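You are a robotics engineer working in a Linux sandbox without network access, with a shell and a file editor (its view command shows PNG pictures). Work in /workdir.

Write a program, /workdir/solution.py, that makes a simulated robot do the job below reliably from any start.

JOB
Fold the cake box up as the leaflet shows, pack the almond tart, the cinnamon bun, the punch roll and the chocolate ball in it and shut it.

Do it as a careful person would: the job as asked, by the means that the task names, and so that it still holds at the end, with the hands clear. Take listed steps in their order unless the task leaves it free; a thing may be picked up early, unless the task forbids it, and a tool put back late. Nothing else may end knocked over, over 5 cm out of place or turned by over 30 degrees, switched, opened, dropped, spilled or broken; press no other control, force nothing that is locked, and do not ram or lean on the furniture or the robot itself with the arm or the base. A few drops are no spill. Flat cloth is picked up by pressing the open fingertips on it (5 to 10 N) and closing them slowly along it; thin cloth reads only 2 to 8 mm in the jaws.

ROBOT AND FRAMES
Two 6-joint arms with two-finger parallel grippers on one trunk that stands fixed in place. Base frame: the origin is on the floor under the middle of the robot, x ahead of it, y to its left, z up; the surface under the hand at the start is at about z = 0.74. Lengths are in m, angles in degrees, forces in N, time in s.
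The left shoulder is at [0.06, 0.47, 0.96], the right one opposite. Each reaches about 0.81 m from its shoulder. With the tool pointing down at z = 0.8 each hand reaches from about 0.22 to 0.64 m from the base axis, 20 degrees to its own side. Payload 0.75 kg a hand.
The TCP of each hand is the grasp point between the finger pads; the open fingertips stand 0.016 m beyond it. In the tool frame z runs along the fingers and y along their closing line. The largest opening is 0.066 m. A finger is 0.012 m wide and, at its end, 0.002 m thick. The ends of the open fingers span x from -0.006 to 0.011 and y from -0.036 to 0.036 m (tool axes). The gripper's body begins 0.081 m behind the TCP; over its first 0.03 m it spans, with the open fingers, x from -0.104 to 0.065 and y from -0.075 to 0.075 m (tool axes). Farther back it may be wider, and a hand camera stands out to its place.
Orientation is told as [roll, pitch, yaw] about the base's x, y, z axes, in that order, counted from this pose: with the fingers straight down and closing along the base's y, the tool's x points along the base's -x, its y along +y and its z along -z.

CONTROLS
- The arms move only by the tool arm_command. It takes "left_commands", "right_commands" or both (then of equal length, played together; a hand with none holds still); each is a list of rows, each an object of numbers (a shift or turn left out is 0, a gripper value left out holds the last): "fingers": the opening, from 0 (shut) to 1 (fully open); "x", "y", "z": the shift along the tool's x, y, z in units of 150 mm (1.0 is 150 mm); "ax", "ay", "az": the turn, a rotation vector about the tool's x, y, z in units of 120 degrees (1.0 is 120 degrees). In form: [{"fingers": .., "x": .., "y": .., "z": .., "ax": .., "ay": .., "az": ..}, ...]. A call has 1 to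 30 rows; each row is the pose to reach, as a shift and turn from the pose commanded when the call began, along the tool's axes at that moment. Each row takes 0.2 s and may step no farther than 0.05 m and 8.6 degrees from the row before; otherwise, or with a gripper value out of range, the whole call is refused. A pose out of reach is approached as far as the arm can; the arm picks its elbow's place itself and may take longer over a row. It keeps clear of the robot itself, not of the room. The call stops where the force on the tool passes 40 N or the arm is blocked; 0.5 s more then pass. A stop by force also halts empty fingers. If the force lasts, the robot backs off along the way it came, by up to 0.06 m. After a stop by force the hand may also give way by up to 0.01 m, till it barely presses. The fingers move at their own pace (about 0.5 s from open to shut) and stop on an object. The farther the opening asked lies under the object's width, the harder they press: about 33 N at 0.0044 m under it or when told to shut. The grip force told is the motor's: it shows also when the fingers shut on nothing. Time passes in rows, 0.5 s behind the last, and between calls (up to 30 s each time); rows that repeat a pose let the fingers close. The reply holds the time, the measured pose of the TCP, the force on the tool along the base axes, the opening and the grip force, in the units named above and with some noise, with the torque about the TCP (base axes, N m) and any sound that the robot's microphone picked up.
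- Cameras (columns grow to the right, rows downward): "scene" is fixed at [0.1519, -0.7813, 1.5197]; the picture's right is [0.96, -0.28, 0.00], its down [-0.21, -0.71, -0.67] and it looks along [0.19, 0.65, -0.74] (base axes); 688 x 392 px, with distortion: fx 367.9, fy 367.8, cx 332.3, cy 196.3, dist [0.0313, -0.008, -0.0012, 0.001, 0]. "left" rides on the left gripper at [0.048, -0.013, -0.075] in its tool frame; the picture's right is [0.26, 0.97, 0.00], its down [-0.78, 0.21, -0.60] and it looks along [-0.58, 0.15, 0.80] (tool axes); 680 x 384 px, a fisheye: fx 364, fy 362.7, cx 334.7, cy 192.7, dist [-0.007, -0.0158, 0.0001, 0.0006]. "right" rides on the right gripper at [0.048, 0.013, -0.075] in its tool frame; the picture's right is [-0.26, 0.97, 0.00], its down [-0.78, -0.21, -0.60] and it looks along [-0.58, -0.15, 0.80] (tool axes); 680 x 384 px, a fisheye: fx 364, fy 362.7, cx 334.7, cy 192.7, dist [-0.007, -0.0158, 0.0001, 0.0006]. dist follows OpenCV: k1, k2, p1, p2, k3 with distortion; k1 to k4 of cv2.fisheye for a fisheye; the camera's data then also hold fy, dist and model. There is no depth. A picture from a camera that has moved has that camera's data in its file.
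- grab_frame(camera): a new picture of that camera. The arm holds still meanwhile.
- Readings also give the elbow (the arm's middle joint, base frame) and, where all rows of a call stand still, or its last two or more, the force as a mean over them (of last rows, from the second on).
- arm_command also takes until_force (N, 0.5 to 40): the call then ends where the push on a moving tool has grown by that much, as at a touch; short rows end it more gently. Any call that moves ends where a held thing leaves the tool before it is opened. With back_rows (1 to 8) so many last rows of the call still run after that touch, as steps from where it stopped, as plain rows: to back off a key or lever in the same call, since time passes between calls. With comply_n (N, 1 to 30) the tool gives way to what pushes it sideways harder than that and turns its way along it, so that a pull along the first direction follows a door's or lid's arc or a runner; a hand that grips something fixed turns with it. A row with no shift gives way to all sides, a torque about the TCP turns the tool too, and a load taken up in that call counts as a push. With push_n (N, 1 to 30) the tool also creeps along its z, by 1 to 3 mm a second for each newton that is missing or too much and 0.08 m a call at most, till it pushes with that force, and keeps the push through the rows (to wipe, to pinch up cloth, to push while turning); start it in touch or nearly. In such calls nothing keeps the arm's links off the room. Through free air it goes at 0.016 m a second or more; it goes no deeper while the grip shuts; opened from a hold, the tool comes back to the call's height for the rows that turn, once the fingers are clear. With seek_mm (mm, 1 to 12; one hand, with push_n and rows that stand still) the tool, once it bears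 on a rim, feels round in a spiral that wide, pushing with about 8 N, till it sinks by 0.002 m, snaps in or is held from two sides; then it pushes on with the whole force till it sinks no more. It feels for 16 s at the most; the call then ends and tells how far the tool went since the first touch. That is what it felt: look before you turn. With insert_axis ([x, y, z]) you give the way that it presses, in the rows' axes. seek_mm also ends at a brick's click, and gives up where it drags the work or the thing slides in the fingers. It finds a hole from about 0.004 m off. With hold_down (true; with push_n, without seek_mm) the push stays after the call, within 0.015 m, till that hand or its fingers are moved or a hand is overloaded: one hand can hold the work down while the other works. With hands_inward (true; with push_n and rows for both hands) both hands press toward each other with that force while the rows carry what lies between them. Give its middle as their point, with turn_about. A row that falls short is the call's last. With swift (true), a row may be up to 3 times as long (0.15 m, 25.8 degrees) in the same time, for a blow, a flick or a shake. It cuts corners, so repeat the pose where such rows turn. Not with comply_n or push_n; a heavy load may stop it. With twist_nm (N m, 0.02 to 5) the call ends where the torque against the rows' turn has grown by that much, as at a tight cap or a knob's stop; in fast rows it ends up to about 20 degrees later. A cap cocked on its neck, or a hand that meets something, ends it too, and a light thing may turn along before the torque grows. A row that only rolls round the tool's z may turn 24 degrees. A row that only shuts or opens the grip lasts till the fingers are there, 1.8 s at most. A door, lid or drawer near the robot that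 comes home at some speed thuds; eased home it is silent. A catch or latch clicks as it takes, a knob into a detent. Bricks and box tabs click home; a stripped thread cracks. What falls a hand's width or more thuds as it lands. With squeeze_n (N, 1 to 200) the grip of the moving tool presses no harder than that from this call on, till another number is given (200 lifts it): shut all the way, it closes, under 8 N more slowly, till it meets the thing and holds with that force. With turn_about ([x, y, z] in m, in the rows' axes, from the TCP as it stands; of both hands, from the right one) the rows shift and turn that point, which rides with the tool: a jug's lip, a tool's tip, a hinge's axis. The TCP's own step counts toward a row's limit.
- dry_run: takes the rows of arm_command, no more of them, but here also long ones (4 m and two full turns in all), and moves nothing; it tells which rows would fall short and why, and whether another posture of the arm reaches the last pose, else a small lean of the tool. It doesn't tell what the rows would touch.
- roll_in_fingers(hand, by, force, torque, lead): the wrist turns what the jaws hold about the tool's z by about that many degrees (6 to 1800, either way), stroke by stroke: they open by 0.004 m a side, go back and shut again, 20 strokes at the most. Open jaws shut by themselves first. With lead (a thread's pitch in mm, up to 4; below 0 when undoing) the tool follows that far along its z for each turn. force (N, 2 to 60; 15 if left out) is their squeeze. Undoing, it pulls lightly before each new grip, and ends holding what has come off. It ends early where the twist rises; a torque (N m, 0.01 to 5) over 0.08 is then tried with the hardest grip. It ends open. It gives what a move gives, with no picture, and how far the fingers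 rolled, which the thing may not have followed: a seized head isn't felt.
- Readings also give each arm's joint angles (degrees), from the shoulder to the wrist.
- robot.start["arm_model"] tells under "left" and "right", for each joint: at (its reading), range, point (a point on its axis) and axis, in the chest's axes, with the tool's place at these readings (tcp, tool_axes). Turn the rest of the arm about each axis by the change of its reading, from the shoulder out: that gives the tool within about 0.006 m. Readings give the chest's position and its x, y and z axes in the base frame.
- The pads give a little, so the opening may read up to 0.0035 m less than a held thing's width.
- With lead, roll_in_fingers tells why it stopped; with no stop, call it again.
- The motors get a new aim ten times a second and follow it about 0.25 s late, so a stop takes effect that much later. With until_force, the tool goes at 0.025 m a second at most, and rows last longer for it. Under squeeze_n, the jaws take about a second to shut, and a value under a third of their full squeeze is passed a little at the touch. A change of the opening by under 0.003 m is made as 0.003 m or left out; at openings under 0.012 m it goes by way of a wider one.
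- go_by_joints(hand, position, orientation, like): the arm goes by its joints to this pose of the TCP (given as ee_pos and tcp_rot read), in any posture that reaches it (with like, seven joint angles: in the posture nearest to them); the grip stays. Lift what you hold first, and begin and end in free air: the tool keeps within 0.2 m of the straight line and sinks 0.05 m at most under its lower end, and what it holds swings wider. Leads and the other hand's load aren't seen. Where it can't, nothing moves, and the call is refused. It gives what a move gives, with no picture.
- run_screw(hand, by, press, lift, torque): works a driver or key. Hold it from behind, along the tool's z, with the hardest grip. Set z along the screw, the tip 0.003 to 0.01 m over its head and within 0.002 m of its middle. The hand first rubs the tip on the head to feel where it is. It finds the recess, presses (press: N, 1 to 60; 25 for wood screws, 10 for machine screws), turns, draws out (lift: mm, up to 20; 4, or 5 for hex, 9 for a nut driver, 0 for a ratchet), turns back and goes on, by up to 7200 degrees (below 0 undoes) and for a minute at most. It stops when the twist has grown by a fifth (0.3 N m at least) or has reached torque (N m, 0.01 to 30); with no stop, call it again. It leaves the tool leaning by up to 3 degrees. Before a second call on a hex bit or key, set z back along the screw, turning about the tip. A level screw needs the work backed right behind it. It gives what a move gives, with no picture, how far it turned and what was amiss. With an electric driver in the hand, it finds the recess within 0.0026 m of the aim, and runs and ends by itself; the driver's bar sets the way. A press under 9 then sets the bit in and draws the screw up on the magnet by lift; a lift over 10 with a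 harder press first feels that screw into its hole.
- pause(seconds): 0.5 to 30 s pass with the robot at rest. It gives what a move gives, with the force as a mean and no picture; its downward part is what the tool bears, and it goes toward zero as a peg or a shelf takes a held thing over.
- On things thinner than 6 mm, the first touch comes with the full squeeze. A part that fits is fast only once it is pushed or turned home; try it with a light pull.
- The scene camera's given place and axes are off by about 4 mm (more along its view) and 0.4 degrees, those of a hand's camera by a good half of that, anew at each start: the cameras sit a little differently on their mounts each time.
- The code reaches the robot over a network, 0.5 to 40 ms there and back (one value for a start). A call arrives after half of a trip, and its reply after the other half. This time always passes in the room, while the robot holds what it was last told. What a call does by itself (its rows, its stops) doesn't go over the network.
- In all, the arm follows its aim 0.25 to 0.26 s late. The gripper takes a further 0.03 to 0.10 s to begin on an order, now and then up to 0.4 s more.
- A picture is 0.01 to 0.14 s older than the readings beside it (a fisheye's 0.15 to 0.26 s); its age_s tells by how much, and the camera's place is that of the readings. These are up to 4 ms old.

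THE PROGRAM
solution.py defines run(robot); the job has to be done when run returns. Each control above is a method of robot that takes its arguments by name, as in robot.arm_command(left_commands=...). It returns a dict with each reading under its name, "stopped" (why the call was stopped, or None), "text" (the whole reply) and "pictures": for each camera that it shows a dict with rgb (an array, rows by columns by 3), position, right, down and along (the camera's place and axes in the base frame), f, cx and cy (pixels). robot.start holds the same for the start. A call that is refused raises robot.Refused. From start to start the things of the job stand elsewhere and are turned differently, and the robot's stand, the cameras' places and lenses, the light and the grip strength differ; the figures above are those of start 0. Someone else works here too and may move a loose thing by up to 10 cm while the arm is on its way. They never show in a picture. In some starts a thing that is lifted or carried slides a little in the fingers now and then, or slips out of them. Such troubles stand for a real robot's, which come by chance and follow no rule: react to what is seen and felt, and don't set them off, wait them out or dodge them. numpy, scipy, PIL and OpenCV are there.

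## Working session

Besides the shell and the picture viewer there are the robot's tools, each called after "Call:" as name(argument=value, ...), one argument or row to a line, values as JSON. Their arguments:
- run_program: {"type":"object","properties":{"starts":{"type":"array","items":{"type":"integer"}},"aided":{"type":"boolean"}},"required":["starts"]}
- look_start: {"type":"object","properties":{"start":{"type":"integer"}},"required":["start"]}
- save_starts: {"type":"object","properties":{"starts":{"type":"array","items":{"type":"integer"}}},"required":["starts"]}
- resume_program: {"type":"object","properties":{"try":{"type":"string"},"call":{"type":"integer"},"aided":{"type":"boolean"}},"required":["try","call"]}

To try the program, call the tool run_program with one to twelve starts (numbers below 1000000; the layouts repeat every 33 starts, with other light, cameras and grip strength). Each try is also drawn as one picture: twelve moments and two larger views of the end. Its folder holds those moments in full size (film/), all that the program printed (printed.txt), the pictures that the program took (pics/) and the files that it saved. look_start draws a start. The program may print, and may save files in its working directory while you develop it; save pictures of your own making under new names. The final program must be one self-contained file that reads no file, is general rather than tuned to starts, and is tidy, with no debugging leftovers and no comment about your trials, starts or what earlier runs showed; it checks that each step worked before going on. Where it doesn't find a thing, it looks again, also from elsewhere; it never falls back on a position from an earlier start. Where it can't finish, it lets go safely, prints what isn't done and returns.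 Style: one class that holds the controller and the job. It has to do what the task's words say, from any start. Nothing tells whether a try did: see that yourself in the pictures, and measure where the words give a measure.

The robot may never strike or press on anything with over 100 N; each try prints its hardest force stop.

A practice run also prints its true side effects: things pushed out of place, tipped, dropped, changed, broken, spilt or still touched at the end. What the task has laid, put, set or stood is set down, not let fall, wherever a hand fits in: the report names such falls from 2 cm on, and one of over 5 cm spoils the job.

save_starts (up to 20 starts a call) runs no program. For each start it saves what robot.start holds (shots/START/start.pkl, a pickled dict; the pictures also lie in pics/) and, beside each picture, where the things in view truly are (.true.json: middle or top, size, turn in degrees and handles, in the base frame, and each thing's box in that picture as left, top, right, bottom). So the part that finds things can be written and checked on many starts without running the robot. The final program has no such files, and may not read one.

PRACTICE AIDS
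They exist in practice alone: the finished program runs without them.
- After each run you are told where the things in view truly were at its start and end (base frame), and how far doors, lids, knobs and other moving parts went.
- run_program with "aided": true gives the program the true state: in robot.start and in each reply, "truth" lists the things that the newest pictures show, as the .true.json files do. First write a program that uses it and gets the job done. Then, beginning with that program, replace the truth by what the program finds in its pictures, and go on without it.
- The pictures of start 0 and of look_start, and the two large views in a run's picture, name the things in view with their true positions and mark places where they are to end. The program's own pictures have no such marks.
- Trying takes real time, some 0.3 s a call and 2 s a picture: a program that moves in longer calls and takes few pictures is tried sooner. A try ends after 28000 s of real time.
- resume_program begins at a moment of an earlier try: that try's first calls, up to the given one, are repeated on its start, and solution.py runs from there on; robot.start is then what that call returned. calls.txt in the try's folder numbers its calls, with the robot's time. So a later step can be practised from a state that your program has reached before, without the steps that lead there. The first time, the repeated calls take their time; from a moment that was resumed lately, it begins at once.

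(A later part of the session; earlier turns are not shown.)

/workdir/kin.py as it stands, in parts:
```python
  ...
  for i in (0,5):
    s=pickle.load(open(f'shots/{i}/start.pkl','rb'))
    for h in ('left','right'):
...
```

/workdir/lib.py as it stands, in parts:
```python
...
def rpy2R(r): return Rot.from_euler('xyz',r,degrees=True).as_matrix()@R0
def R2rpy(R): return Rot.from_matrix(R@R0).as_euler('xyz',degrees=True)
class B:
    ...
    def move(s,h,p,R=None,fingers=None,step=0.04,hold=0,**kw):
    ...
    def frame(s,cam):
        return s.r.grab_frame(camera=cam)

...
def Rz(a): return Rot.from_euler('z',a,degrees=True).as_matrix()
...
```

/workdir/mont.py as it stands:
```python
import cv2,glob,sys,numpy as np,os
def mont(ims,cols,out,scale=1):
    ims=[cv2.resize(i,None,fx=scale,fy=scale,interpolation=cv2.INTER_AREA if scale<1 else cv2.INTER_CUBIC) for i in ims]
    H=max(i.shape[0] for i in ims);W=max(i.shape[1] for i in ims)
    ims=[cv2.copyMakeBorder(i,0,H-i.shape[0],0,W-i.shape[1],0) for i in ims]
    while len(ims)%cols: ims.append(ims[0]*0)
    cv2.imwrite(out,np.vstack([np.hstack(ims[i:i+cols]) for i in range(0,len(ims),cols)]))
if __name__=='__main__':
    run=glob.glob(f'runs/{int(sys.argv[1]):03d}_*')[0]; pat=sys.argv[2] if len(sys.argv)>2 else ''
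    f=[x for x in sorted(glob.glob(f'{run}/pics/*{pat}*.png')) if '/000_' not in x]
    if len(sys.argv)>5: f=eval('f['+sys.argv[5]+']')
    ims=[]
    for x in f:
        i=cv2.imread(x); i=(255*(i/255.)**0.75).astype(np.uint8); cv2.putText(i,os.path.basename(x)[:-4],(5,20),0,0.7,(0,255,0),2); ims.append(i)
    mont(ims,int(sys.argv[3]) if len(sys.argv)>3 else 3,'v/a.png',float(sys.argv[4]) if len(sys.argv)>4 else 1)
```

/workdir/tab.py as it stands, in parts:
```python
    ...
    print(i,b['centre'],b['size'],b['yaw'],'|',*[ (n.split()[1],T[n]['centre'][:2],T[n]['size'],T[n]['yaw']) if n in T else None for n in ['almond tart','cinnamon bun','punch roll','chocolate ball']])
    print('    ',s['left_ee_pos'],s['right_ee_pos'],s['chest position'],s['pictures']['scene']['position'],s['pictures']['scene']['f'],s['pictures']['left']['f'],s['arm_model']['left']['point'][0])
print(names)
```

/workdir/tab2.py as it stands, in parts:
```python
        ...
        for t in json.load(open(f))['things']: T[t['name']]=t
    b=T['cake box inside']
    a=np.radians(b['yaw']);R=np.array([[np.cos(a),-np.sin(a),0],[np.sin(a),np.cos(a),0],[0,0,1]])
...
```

View /workdir/v/a.png

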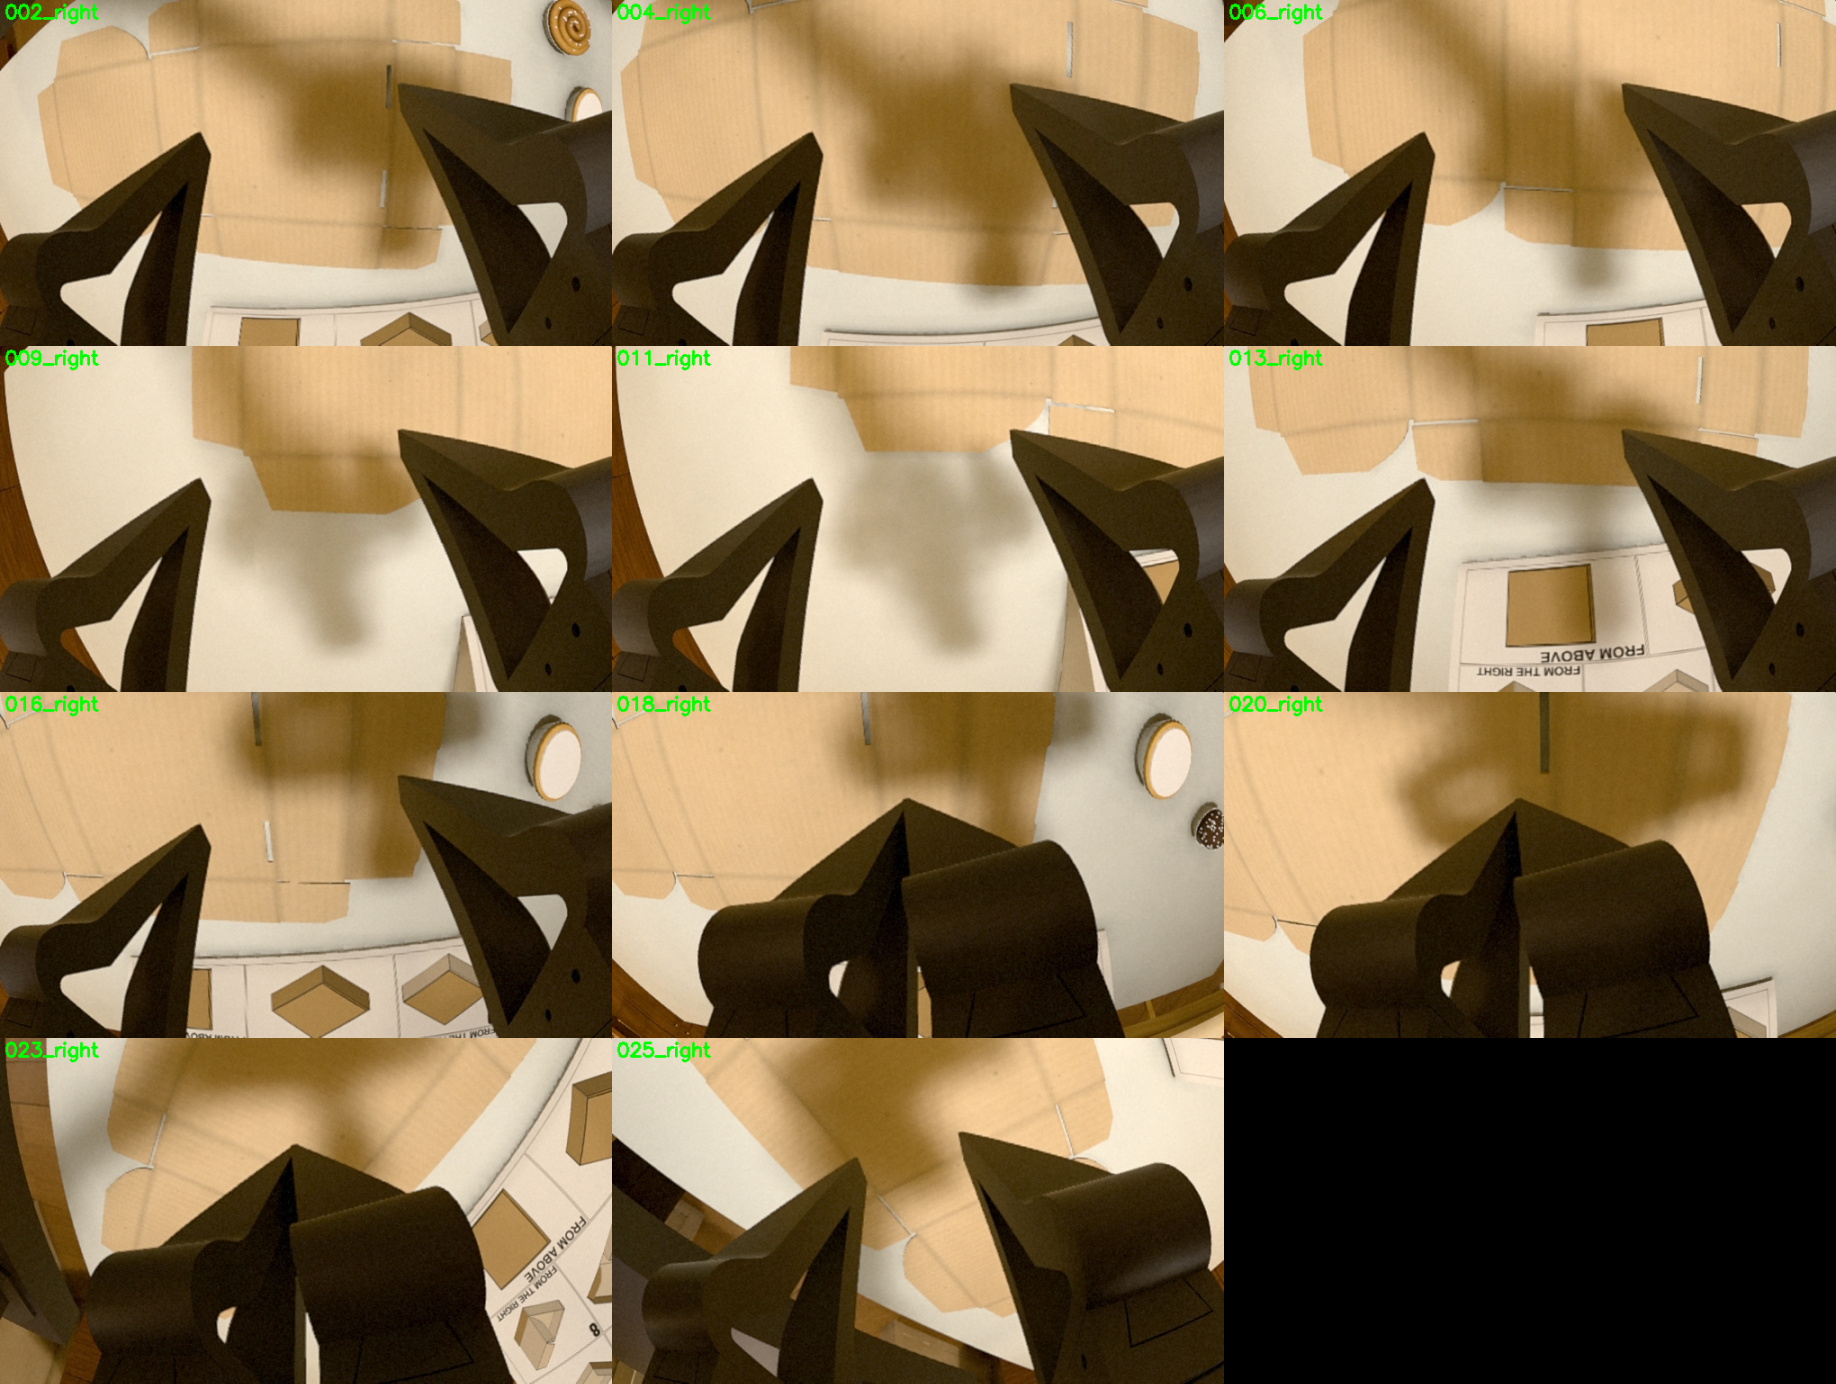

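```bash
cd /workdir; cat >> lib.py <<'E'

def project(cam,P):
    P=np.asarray(P,float)-np.asarray(cam['position'])
    x=P@np.asarray(cam['right']);y=P@np.asarray(cam['down']);z=P@np.asarray(cam['along']);k=cam['dist']
    if cam['model']=='fisheye':
        r=np.hypot(x,y)+1e-12;t=np.arctan2(r,z);t2=t*t
        s=t*(1+t2*(k[0]+t2*(k[1]+t2*(k[2]+t2*k[3]))))/r
        u,v=x*s,y*s; bad=t>1.35
    else:
        bad=z<0.05; z=np.maximum(z,0.05);x=x/z;y=y/z;r2=x*x+y*y; bad=bad|(r2>2.5);s=1+r2*(k[0]+r2*(k[1]+r2*k[4]))
        u=x*s+2*k[2]*x*y+k[3]*(r2+2*x*x);v=y*s+k[2]*(r2+2*y*y)+2*k[3]*x*y
    uv=np.stack([u*cam['f']+cam['cx'],v*cam['fy']+cam['cy']],-1); uv[bad]=-1000
    return uv
def rectify(cam,o,ex,ey,xr,yr,res):
    X,Y=np.meshgrid(np.arange(*xr,res),np.arange(*yr,res))
    uv=project(cam,o+X[...,None]*ex+Y[...,None]*ey).astype(np.float32)
    return cv2.remap(np.ascontiguousarray(cam['rgb']),uv[...,0],uv[...,1],cv2.INTER_CUBIC)
def truth_box(T):
    T={t['name']:t for t in T}; b=T['cake box']
    return np.array([b['centre'][0],b['centre'][1],0.74]),Rz(b['yaw'])
E
cat > rect.py <<'E'
from lib import *
import json
from mont import mont
ims=[]
for i in range(33):
    s=pickle.load(open(f'shots/{i}/start.pkl','rb'))
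    T=json.load(open(f'shots/{i}/pics/000_scene.true.json'))['things']
    if 'cake box' not in [t['name'] for t in T]: continue
    o,R=truth_box(T)
    ims.append(rectify(s['pictures']['scene'],o+[0,0,0.002],R[:,1],R[:,0],(-0.22,0.40),(-0.16,0.16),0.0005))
ref=ims[4]
def g(i): 
    f=i.astype(np.float32)+8; return cv2.GaussianBlur(np.log(f[...,0]/f[...,2]),(0,0),2)
out=[]
for k,i in enumerate(ims):
    W=np.eye(2,3,dtype=np.float32)
    m=(i.sum(2)>250).astype(np.uint8); m=cv2.erode(m,np.ones((15,15)))
    try: c,W=cv2.findTransformECC(g(ref),g(i),W,cv2.MOTION_EUCLIDEAN,(3,60,1e-5),m,5)
    except Exception as e: continue
    if c>0.9:
        j=cv2.warpAffine(i,W,i.shape[1::-1],flags=cv2.WARP_INVERSE_MAP|1).astype(np.float32); j*=np.array([200,160,110])/np.median(j[220:420,800:1000].reshape(-1,3),0); out.append(j)
        print(k,round(c,3),(W@[440,320,1]-[440,320])*0.5,np.degrees(W[1,0]))
M=np.clip(np.median(out,0),0,255).astype(np.uint8)[...,::-1].copy()
M=cv2.resize(M,None,fx=1.5,fy=1.5)
for y in range(-20,41,5):
    u=int((y/100+0.22)*3000); cv2.line(M,(u,0),(u,12),(255,0,0)); cv2.putText(M,str(y),(u,25),0,0.5,(255,0,0))
for x in range(-15,16,5):
    u=int((x/100+0.16)*3000); cv2.line(M,(0,u),(12,u),(255,0,0)); cv2.putText(M,str(x),(12,u),0,0.5,(255,0,0))
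cv2.imwrite('v/a.png',M)
E
python3 rect.py
```

```text
0 0.956 [ -0.6076 -10.2399] 1.397048
1 0.991 [ -0.8138 -16.0825] 1.859339
2 0.904 [-3.73   -9.9568] 0.9105175
3 0.965 [ 13.2559 -11.7159] 0.18876222
4 1.0 [-0.  0.] -5.1281868e-11
5 0.928 [ 15.2571 -10.7276] 1.081175
6 0.93 [ 12.5401 -17.8955] 1.6262851
8 0.96 [ 7.8648 -2.8243] 0.39430326
9 0.944 [  3.236 -10.409] 1.2884089
10 0.939 [  8.6577 -10.9643] 1.5067384
12 0.953 [3.2394 1.6877] 0.2764188
13 0.944 [  3.4027 -10.1258] 0.10660839
14 0.993 [ -0.2499 -10.7257] 1.266035
15 0.961 [10.8677 -2.9113] 0.56745416
16 0.94 [13.977   6.5095] 1.1957071
17 0.979 [0.4533 5.6611] 0.71098506
18 0.959 [ 5.3976 -2.5625] 1.2860001
19 0.901 [22.5814 -3.3183] 1.3605837
20 0.965 [ 3.9838 -8.8632] 1.1362209
21 0.969 [11.1804 -6.1851] 0.8216581
22 0.956 [19.4177  2.0385] 1.0542353
24 0.963 [28.7968 10.9696] 0.7754255
26 0.967 [ 8.2712 -7.4413] 0.9137899
27 0.95 [32.0051 -3.7384] 1.337866
29 0.976 [-2.0765 -9.8997] 1.3237375
30 0.925 [ 9.2456 -0.4881] 1.2188207
```

View /workdir/v/a.png

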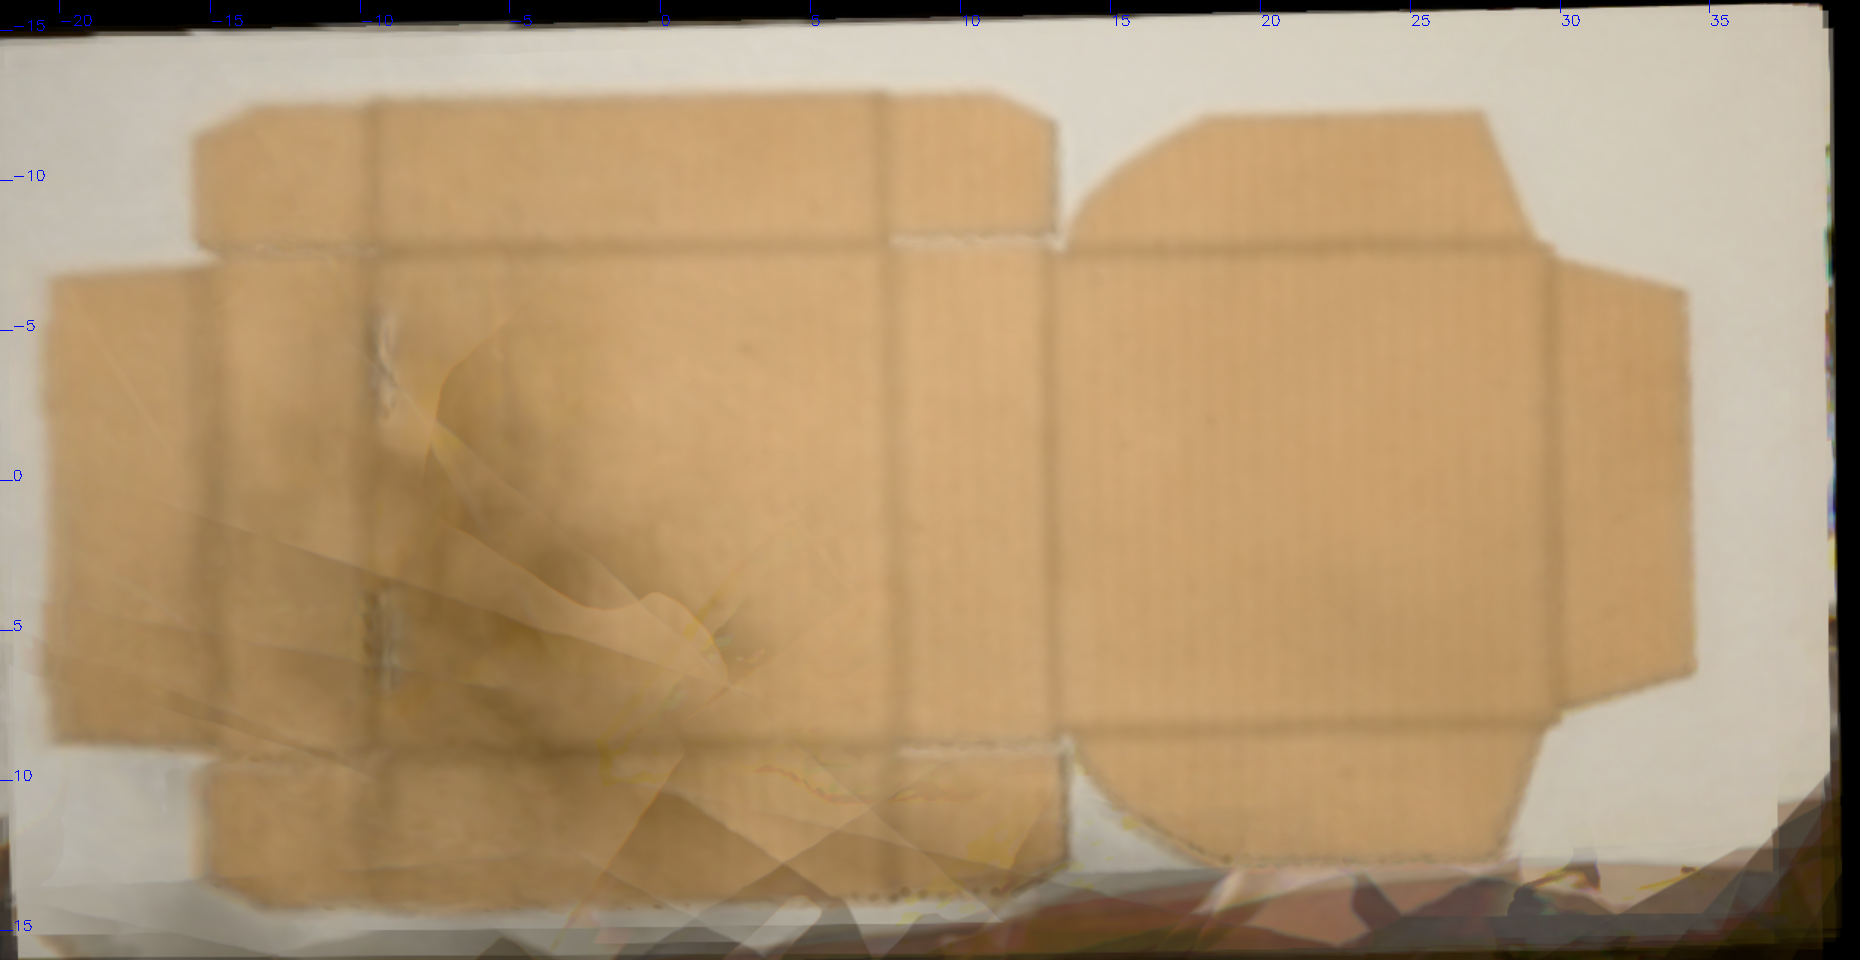

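```bash
cd /workdir; cat > vis0.py <<'E'
from lib import *
from scipy.optimize import least_squares
from scipy.ndimage import map_coordinates
HALF=[(0,-194.5),(78.5,-194.5),(81,-144),(83,-139),(85,-139),(85,-144.5),(124.5,-144.5),(134.5,-126),(135.5,-85),(135.5,85),(134.5,122),(124.5,141),(86,141),(83,139.3),(81,143),(96,152),(110,168),(124,190),(124,284),(81,301),(80.5,307),(75,307),(64,352),(0,352)]
OUT=np.array(HALF[1:-1]+[(-x,y) for x,y in HALF[1:-1][::-1]])/1000
def samples(poly,step=0.004):
    P=[];T=[];I=[]
    for i,(a,b) in enumerate(zip(poly,np.roll(poly,-1,0))):
        L=np.linalg.norm(b-a)
        if L<0.009: continue
        n=max(1,int((L-0.004)/step))
        for t in (0.002+(L-0.004)*(np.arange(n)+.5)/n)/L: P.append(a+(b-a)*t);T.append((b-a)/L);I.append((i,t))
    return np.c_[P,np.full(len(P),0.0015)],np.c_[T,np.zeros(len(T))],np.array(I)
def campose(cam): return np.array(cam['position']),np.c_[cam['right'],cam['down'],cam['along']]
def with_pose(cam,p,R): 
    c=dict(cam);c.update(position=p,right=R[:,0],down=R[:,1],along=R[:,2]);return c
def feat(cam):
    f=cv2.GaussianBlur(cam['rgb'].astype(np.float32),(0,0),0.8)
    return np.log((f[...,0]+8)/(f[...,2]+8)),f.max(2),f
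def fit(cam,o,Rb,poly=OUT,widths=(40,25,14,8,4,3),verbose=False):
    P,T,I=samples(poly);P=P@Rb.T+o;T=T@Rb.T
    c,v,f=feat(cam);p0,Rc=campose(cam);Rc=Rot.from_matrix(Rc).as_matrix()
    dark=cv2.dilate((v<0.33*np.percentile(v,90)).astype(np.uint8),np.ones((7,7)))
    lb=-np.log(f[...,2]+8)
    def mk(x): return with_pose(cam,p0+x[:3],Rot.from_rotvec(x[3:]).as_matrix()@Rc)
    x=np.zeros(6)
    for w in widths:
      for it in range(2):
        C=mk(x);uv=project(C,P);t=project(C,P+T*1e-4)-uv;t/=np.linalg.norm(t,axis=1)[:,None]+1e-12
        n=np.c_[t[:,1],-t[:,0]]; ins=project(C,P+np.cross([0,0,1],T)*1e-4)-uv; n*=np.sign((n*ins).sum(1))[:,None]
        s=np.arange(-w-2,w+2.1,0.5);q=uv[:,None]+n[:,None]*s[:,None]
        smp=lambda im,cv=0:map_coordinates(im,[q[...,1],q[...,0]],order=1,cval=cv)
        pr=smp(c);pb=smp(lb);bad=smp(dark.astype(np.float32),1)>0
        g=np.minimum(pr[:,6:]-pr[:,:-6],(pb[:,6:]-pb[:,:-6])*2);g[bad[:,6:]|bad[:,:-6]]=0
        k=g.argmax(1);i=np.arange(len(k));ok=(g[i,k]>0.12)&(k>0)&(k<g.shape[1]-1);k=np.clip(k,1,g.shape[1]-2)
        a,b_,d=g[i,k-1],g[i,k],g[i,k+1];ok&=(a>0)&(d>0)
        off=s[k+3]+0.25*(a-d)/np.minimum(a-2*b_+d,-1e-9)
        m=uv+n*off[:,None]
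        res=lambda x:np.r_[((project(mk(x),P[ok])-m[ok])*n[ok]).sum(1),x[:3]/0.02*w/4,x[3:]/0.1*w/4]
        x=least_squares(res,x,loss='cauchy',f_scale=max(w/5,0.6),x_scale=[.001]*3+[.005]*3).x
    r=res(x)[:-6]
    return mk(x),x,r,(I[ok],m[ok],n[ok])
def overlay(C,o,Rb,poly=OUT):
    im=C['rgb'][...,::-1].copy();P,_,_=samples(poly,0.003)
    for u in project(C,P@Rb.T+o): cv2.circle(im,tuple(np.int32(np.round(u*8))),6,(255,0,0),-1,cv2.LINE_AA,3)
    return im
PIV={'cake box':(0,0),'cake box front wall':(0,-.1133),'cake box inner wall':(0,-.1695),'cake box wall top':(0,-.1416),'cake box back wall':(0,.1132),'cake box right side':(.1096,0),'cake box left side':(-.1096,0),'cake box right front ear':(.1092,-.114),'cake box left front ear':(-.1092,-.114),'cake box right back ear':(.1092,.1124),'cake box left back ear':(-.1092,.1124)}
def flat_truth(T):
    A=np.array([PIV[t['name']] for t in T if t['name'] in PIV]);Bm=np.array([t['centre'][:2] for t in T if t['name'] in PIV])
    a=(A-A.mean(0))@[1,1j];b=(Bm-Bm.mean(0))@[1,1j];R=Rz(np.degrees(np.angle((b*a.conj()).sum())))
    return np.r_[Bm.mean(0)-R[:2,:2]@A.mean(0),0.74],R
if __name__=='__main__':
    from mont import mont
    log=pickle.load(open('runs/006_start12/log.pkl','rb'));o,Rb=flat_truth(log[0][0]['truth']);ims=[]
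    for r,f in log:
        cam=f['pictures']['right'];C,x,res,_=fit(cam,o,Rb)
        tcp=np.array(r['right_ee_pos']);d=x[:3]+Rot.from_rotvec(x[3:]).apply(tcp-cam['position'])-(tcp-cam['position'])
        print('cam',x[:3]*1000,'tcp',d*1000,np.degrees(x[3:]),len(res),np.median(abs(res)))
        ims.append(overlay(C,o,Rb))
    mont(ims,3,'v/a.png',0.9)
E
python3 vis0.py
```

```text
cam [0.8678 4.6386 1.1582] tcp [ 2.5241 -2.9087  3.099 ] [-4.9023 -1.2978 -0.8632] 209 0.2980291441403043
cam [0.1084 3.2602 2.0501] tcp [ 1.2095 -3.8573  3.6617] [-4.7336 -0.8026 -0.3106] 164 0.24277518851736263
cam [0.6844 5.492  3.206 ] tcp [ 0.9466 -2.0518  4.7182] [-5.0215 -0.2251 -0.2525] 121 0.2694813117321427
cam [3.765  9.95   5.7412] tcp [1.4117 1.6919 6.8129] [-5.5071  1.5464 -0.1767] 67 0.2242791735078077
cam [3.1873 5.4194 7.039 ] tcp [ 0.9263 -0.9665  7.6442] [-4.2321  1.4811 -0.1825] 63 0.24457582957234866
cam [2.2353 6.4509 2.2899] tcp [ 1.9228 -0.9279  3.6353] [-4.7116 -0.0366 -1.2952] 162 0.4389637890250031
cam [-0.7469  2.7913  1.3984] tcp [ 1.2376 -2.6336  3.9371] [-3.5537 -1.8205 -1.1121] 117 0.24368752798190674
cam [-25.2575  -4.9552   6.2848] tcp [-20.718   -6.0279   9.6749] [-2.2109 -3.2584  1.9295] 81 0.3957726916986328
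cam [-17.9688 -11.8372  12.3886] tcp [-17.8033 -10.7925  12.3089] [-1.8671  0.6117  4.142 ] 64 0.44465084365514296
cam [9.9735 4.199  1.9697] tcp [ 8.8348 -0.1369  4.8065] [-3.3631  0.5326 -0.5359] 110 0.2619509528728444
cam [2.5949 5.0713 0.539 ] tcp [ 3.2007 -0.0984  2.9973] [-4.2801 -0.6775 -0.37  ] 142 0.18951904528601726
```

View /workdir/v/a.png

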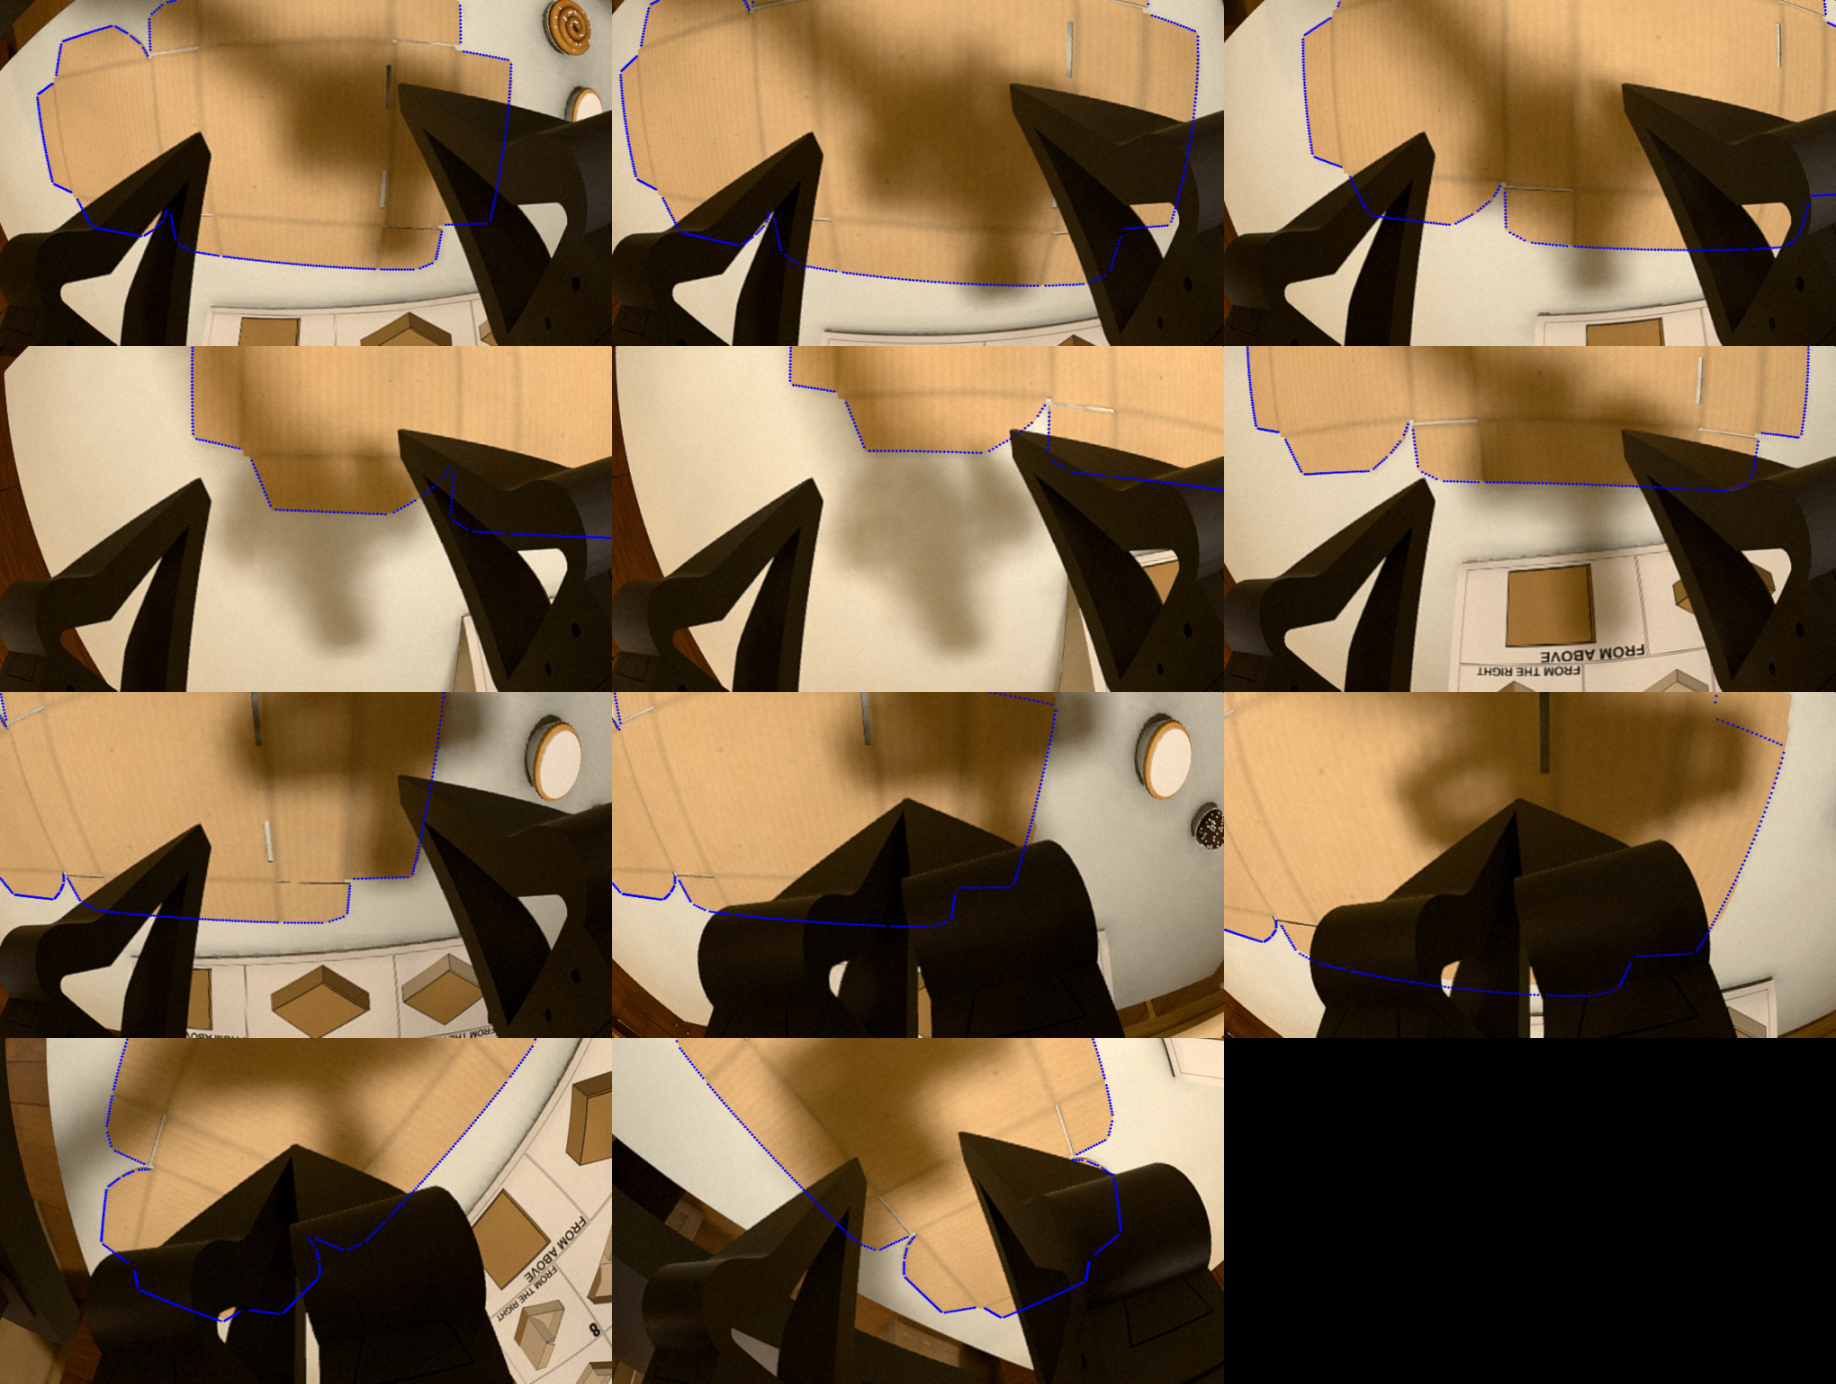

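```bash
cd /workdir; cat > solution.py <<'E'
import sys,os
sys.path.insert(0,'/workdir')
from vis0 import *
def run(robot):
    b=B(robot); log=[]; rng=np.random.default_rng(1)
    o,Rb=flat_truth(robot.start['truth'])
    for h,sg,N in (('right',1,30),('left',-1,16)):
        other='left' if h=='right' else 'right'
        p=np.array([0.3,0.5*sg,1.0]); b.move(other,p,rpy2R([0,0,0]))
        n=0
        while n<N:
            p=o+Rb@[rng.uniform(-0.1,0.06),rng.uniform(-0.12,0.3),rng.uniform(0.08,0.2)]
            R=Rot.from_rotvec(np.r_[rng.normal(0,22,2),0],degrees=True).as_matrix()@rpy2R([0,0,rng.uniform(-130,130)])
            q=ik(h,p,R)
            if q is None or q[1]>62 or q[3]<25 or abs(q[6])>160 or not 15<q[5]<115 or abs(q[4])>70 or R[2,2]>-0.7 or (p-0.15*R[:,2])[0]<0.27 or (Rb.T@(p-0.15*R[:,2]-o))[0]<-0.1: continue
            cam=dict(robot.start['pictures'][h]); Rt=rpy2R(robot.start[h+'_tcp_rot']); pc,Rc=campose(cam)
            C=with_pose(cam,p+R@Rt.T@(pc-robot.start[h+'_ee_pos']),R@Rt.T@Rc)
            P,T,_=samples(OUT);uv=project(C,P@Rb.T+o); ok=(uv[:,0]>0)&(uv[:,0]<680)&(uv[:,1]>0)&((uv[:,1]<150)|((uv[:,1]<384)&(abs(uv[:,0]-350)<110)))
            if ok.sum()<110 or (abs(T[ok,1])<0.3).sum()<25: continue
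            q0=ik(h,*b.cmd[h])
            if abs(q-q0).max()>130: continue
            try: r=robot.go_by_joints(hand=h,position=list(p),orientation=list(R2rpy(R)),like=list(q))
            except robot.Refused as e: print(e); continue
            b.cmd[h]=(p,R); r=robot.pause(seconds=0.5)
            f=b.frame(h); log.append((h,p,R,r,f)); n+=1
    pickle.dump(log,open('log.pkl','wb'))
E
```

```text
(no output)
```

Call:
run_program(
  starts=[8,13],
  aided=true,
)

```text
start 8: the program ran to its end; ended at 134 s after 140 calls; force stops 0; side effects: none; picture: runs/007_start8/film.png
truly, at the start (base frame, m): cake box middle [0.354, -0.041, 0.741], turned 175.0 degrees; almond tart middle [0.432, 0.265, 0.752], turned -35.0 degrees; cake box inside top [0.354, -0.042, 0.742], turned 175.0 degrees; cinnamon bun middle [0.283, 0.249, 0.753], turned 138.0 degrees; punch roll middle [0.524, 0.3, 0.752], turned 160.0 degrees; chocolate ball middle [0.514, 0.186, 0.756], turned 44.0 degrees; cake box front wall middle [0.363, 0.072, 0.741], turned to -0.0 degrees (shut 90.0, open 0.0); cake box right side middle [0.244, -0.032, 0.741], turned to -0.0 degrees (shut 90.0, open 0.0); cake box left side middle [0.463, -0.049, 0.741], turned to -0.0 degrees (shut 90.0, open 0.0); cake box wall top middle [0.365, 0.101, 0.741], turned to -0.0 degrees (shut 90.0, open 0.0); cake box back wall middle [0.345, -0.153, 0.741], turned to -0.0 degrees (shut 90.0, open 0.0); cake box right front ear middle [0.254, 0.082, 0.741], turned to -0.0 degrees (shut 90.0, open 0.0); cake box left front ear middle [0.472, 0.064, 0.741], turned to -0.0 degrees (shut 90.0, open 0.0); cake box inner wall middle [0.367, 0.128, 0.741], turned to -0.0 degrees (shut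 90.0, open 0.0); cake box right back ear middle [0.236, -0.144, 0.741], turned to 0.0 degrees (shut 90.0, open 0.0); cake box left back ear middle [0.454, -0.161, 0.741], turned to 0.0 degrees (shut 90.0, open 0.0)
truly, at the end (base frame, m): cake box middle [0.354, -0.041, 0.741], turned 175.0 degrees; almond tart middle [0.432, 0.265, 0.752], turned -35.0 degrees; cake box inside top [0.354, -0.042, 0.742], turned 175.0 degrees; cinnamon bun middle [0.283, 0.249, 0.753], turned 138.0 degrees; punch roll middle [0.524, 0.3, 0.752], turned 160.0 degrees; chocolate ball middle [0.514, 0.186, 0.756], turned 44.0 degrees; cake box front wall middle [0.363, 0.072, 0.741], turned to -0.0 degrees (shut 90.0, open 0.0); cake box wall top middle [0.365, 0.101, 0.741], turned to -0.0 degrees (shut 90.0, open 0.0); cake box inner wall middle [0.367, 0.128, 0.741], turned to -0.0 degrees (shut 90.0, open 0.0); cake box right front ear middle [0.254, 0.082, 0.741], turned to -0.0 degrees (shut 90.0, open 0.0); cake box left front ear middle [0.472, 0.064, 0.741], turned to -0.0 degrees (shut 90.0, open 0.0); cake box right side middle [0.244, -0.032, 0.741], turned to -0.0 degrees (shut 90.0, open 0.0); cake box left side middle [0.463, -0.049, 0.741], turned to -0.0 degrees (shut 90.0, open 0.0); cake box back wall middle [0.345, -0.153, 0.741], turned to -0.0 degrees (shut 90.0, open 0.0); cake box lid flap middle [0.328, -0.368, 0.741], turned to 0.0 degrees (shut 90.0, open 0.0); cake box right back ear middle [0.236, -0.144, 0.741], turned to 0.0 degrees (shut 90.0, open 0.0)
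truly, parts that move: cake box front wall turns from 90 (shut) to 0 (open) degrees: -0 at the start, -0 to -0 on the way, -0 at the end; cake box right side turns from 90 (shut) to 0 (open) degrees: -0 at the start, -0 to -0 on the way, -0 at the end; cake box left side turns from 90 (shut) to 0 (open) degrees: -0 at the start, -0 to -0 on the way, -0 at the end; cake box wall top turns from 90 (shut) to 0 (open) degrees: -0 at the start, -0 to -0 on the way, -0 at the end; cake box back wall turns from 90 (shut) to 0 (open) degrees: -0 at the start, -0 to -0 on the way, -0 at the end; cake box right front ear turns from 90 (shut) to 0 (open) degrees: -0 at the start, -0 to -0 on the way, -0 at the end; cake box left front ear turns from 90 (shut) to 0 (open) degrees: -0 at the start, -0 to -0 on the way, -0 at the end; cake box inner wall turns from 90 (shut) to 0 (open) degrees: -0 at the start, -0 to -0 on the way, -0 at the end

start 13: the program ran to its end; ended at 132 s after 140 calls; force stops 0; side effects: none; picture: runs/007_start13/film.png
truly, at the start (base frame, m): cake box middle [0.35, -0.092, 0.741], turned 177.0 degrees; almond tart middle [0.563, 0.347, 0.752], turned 108.0 degrees; cake box inside top [0.349, -0.093, 0.742], turned 177.0 degrees; cinnamon bun middle [0.436, 0.314, 0.753], turned -152.0 degrees; punch roll middle [0.34, 0.222, 0.752], turned 65.0 degrees; chocolate ball middle [0.477, 0.128, 0.756], turned -53.0 degrees; cake box front wall middle [0.355, 0.021, 0.741], turned to -0.0 degrees (shut 90.0, open 0.0); cake box wall top middle [0.356, 0.049, 0.741], turned to -0.0 degrees (shut 90.0, open 0.0); cake box inner wall middle [0.358, 0.077, 0.741], turned to -0.0 degrees (shut 90.0, open 0.0); cake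 box right front ear middle [0.246, 0.027, 0.741], turned to -0.0 degrees (shut 90.0, open 0.0); cake box right side middle [0.24, -0.087, 0.741], turned to -0.0 degrees (shut 90.0, open 0.0); cake box left front ear middle [0.464, 0.016, 0.741], turned to -0.0 degrees (shut 90.0, open 0.0); cake box left side middle [0.459, -0.097, 0.741], turned to -0.0 degrees (shut 90.0, open 0.0); cake box back wall middle [0.344, -0.205, 0.741], turned to -0.0 degrees (shut 90.0, open 0.0); cake box right back ear middle [0.235, -0.199, 0.741], turned to 0.0 degrees (shut 90.0, open 0.0); cake box left back ear middle [0.453, -0.21, 0.741], turned to 0.0 degrees (shut 90.0, open 0.0)
truly, at the end (base frame, m): cake box middle [0.35, -0.092, 0.741], turned 177.0 degrees; almond tart middle [0.563, 0.347, 0.752], turned 108.0 degrees; cake box inside top [0.349, -0.093, 0.742], turned 177.0 degrees; cinnamon bun middle [0.436, 0.314, 0.753], turned -152.0 degrees; chocolate ball middle [0.477, 0.128, 0.756], turned -53.0 degrees; cake box front wall middle [0.355, 0.021, 0.741], turned to -0.0 degrees (shut 90.0, open 0.0); cake box wall top middle [0.356, 0.049, 0.741], turned to -0.0 degrees (shut 90.0, open 0.0); cake box right front ear middle [0.246, 0.027, 0.741], turned to -0.0 degrees (shut 90.0, open 0.0); cake box inner wall middle [0.358, 0.077, 0.741], turned to -0.0 degrees (shut 90.0, open 0.0); cake box right side middle [0.24, -0.087, 0.741], turned to -0.0 degrees (shut 90.0, open 0.0); cake box left front ear middle [0.464, 0.016, 0.741], turned to -0.0 degrees (shut 90.0, open 0.0); cake box left side middle [0.459, -0.097, 0.741], turned to -0.0 degrees (shut 90.0, open 0.0); cake box back wall middle [0.344, -0.205, 0.741], turned to -0.0 degrees (shut 90.0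, open 0.0); cake box right back ear middle [0.235, -0.199, 0.741], turned to 0.0 degrees (shut 90.0, open 0.0); cake box lid flap middle [0.334, -0.42, 0.741], turned to 0.0 degrees (shut 90.0, open 0.0); cake box left back ear middle [0.453, -0.21, 0.741], turned to 0.0 degrees (shut 90.0, open 0.0)
truly, parts that move: cake box front wall turns from 90 (shut) to 0 (open) degrees: -0 at the start, -0 to -0 on the way, -0 at the end; cake box wall top turns from 90 (shut) to 0 (open) degrees: -0 at the start, -0 to -0 on the way, -0 at the end; cake box inner wall turns from 90 (shut) to 0 (open) degrees: -0 at the start, -0 to -0 on the way, -0 at the end; cake box right front ear turns from 90 (shut) to 0 (open) degrees: -0 at the start, -0 to -0 on the way, -0 at the end; cake box right side turns from 90 (shut) to 0 (open) degrees: -0 at the start, -0 to -0 on the way, -0 at the end; cake box left front ear turns from 90 (shut) to 0 (open) degrees: -0 at the start, -0 to -0 on the way, -0 at the end; cake box left side turns from 90 (shut) to 0 (open) degrees: -0 at the start, -0 to -0 on the way, -0 at the end; cake box back wall turns from 90 (shut) to 0 (open) degrees: -0 at the start, -0 to -0 on the way, -0 at the end
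```

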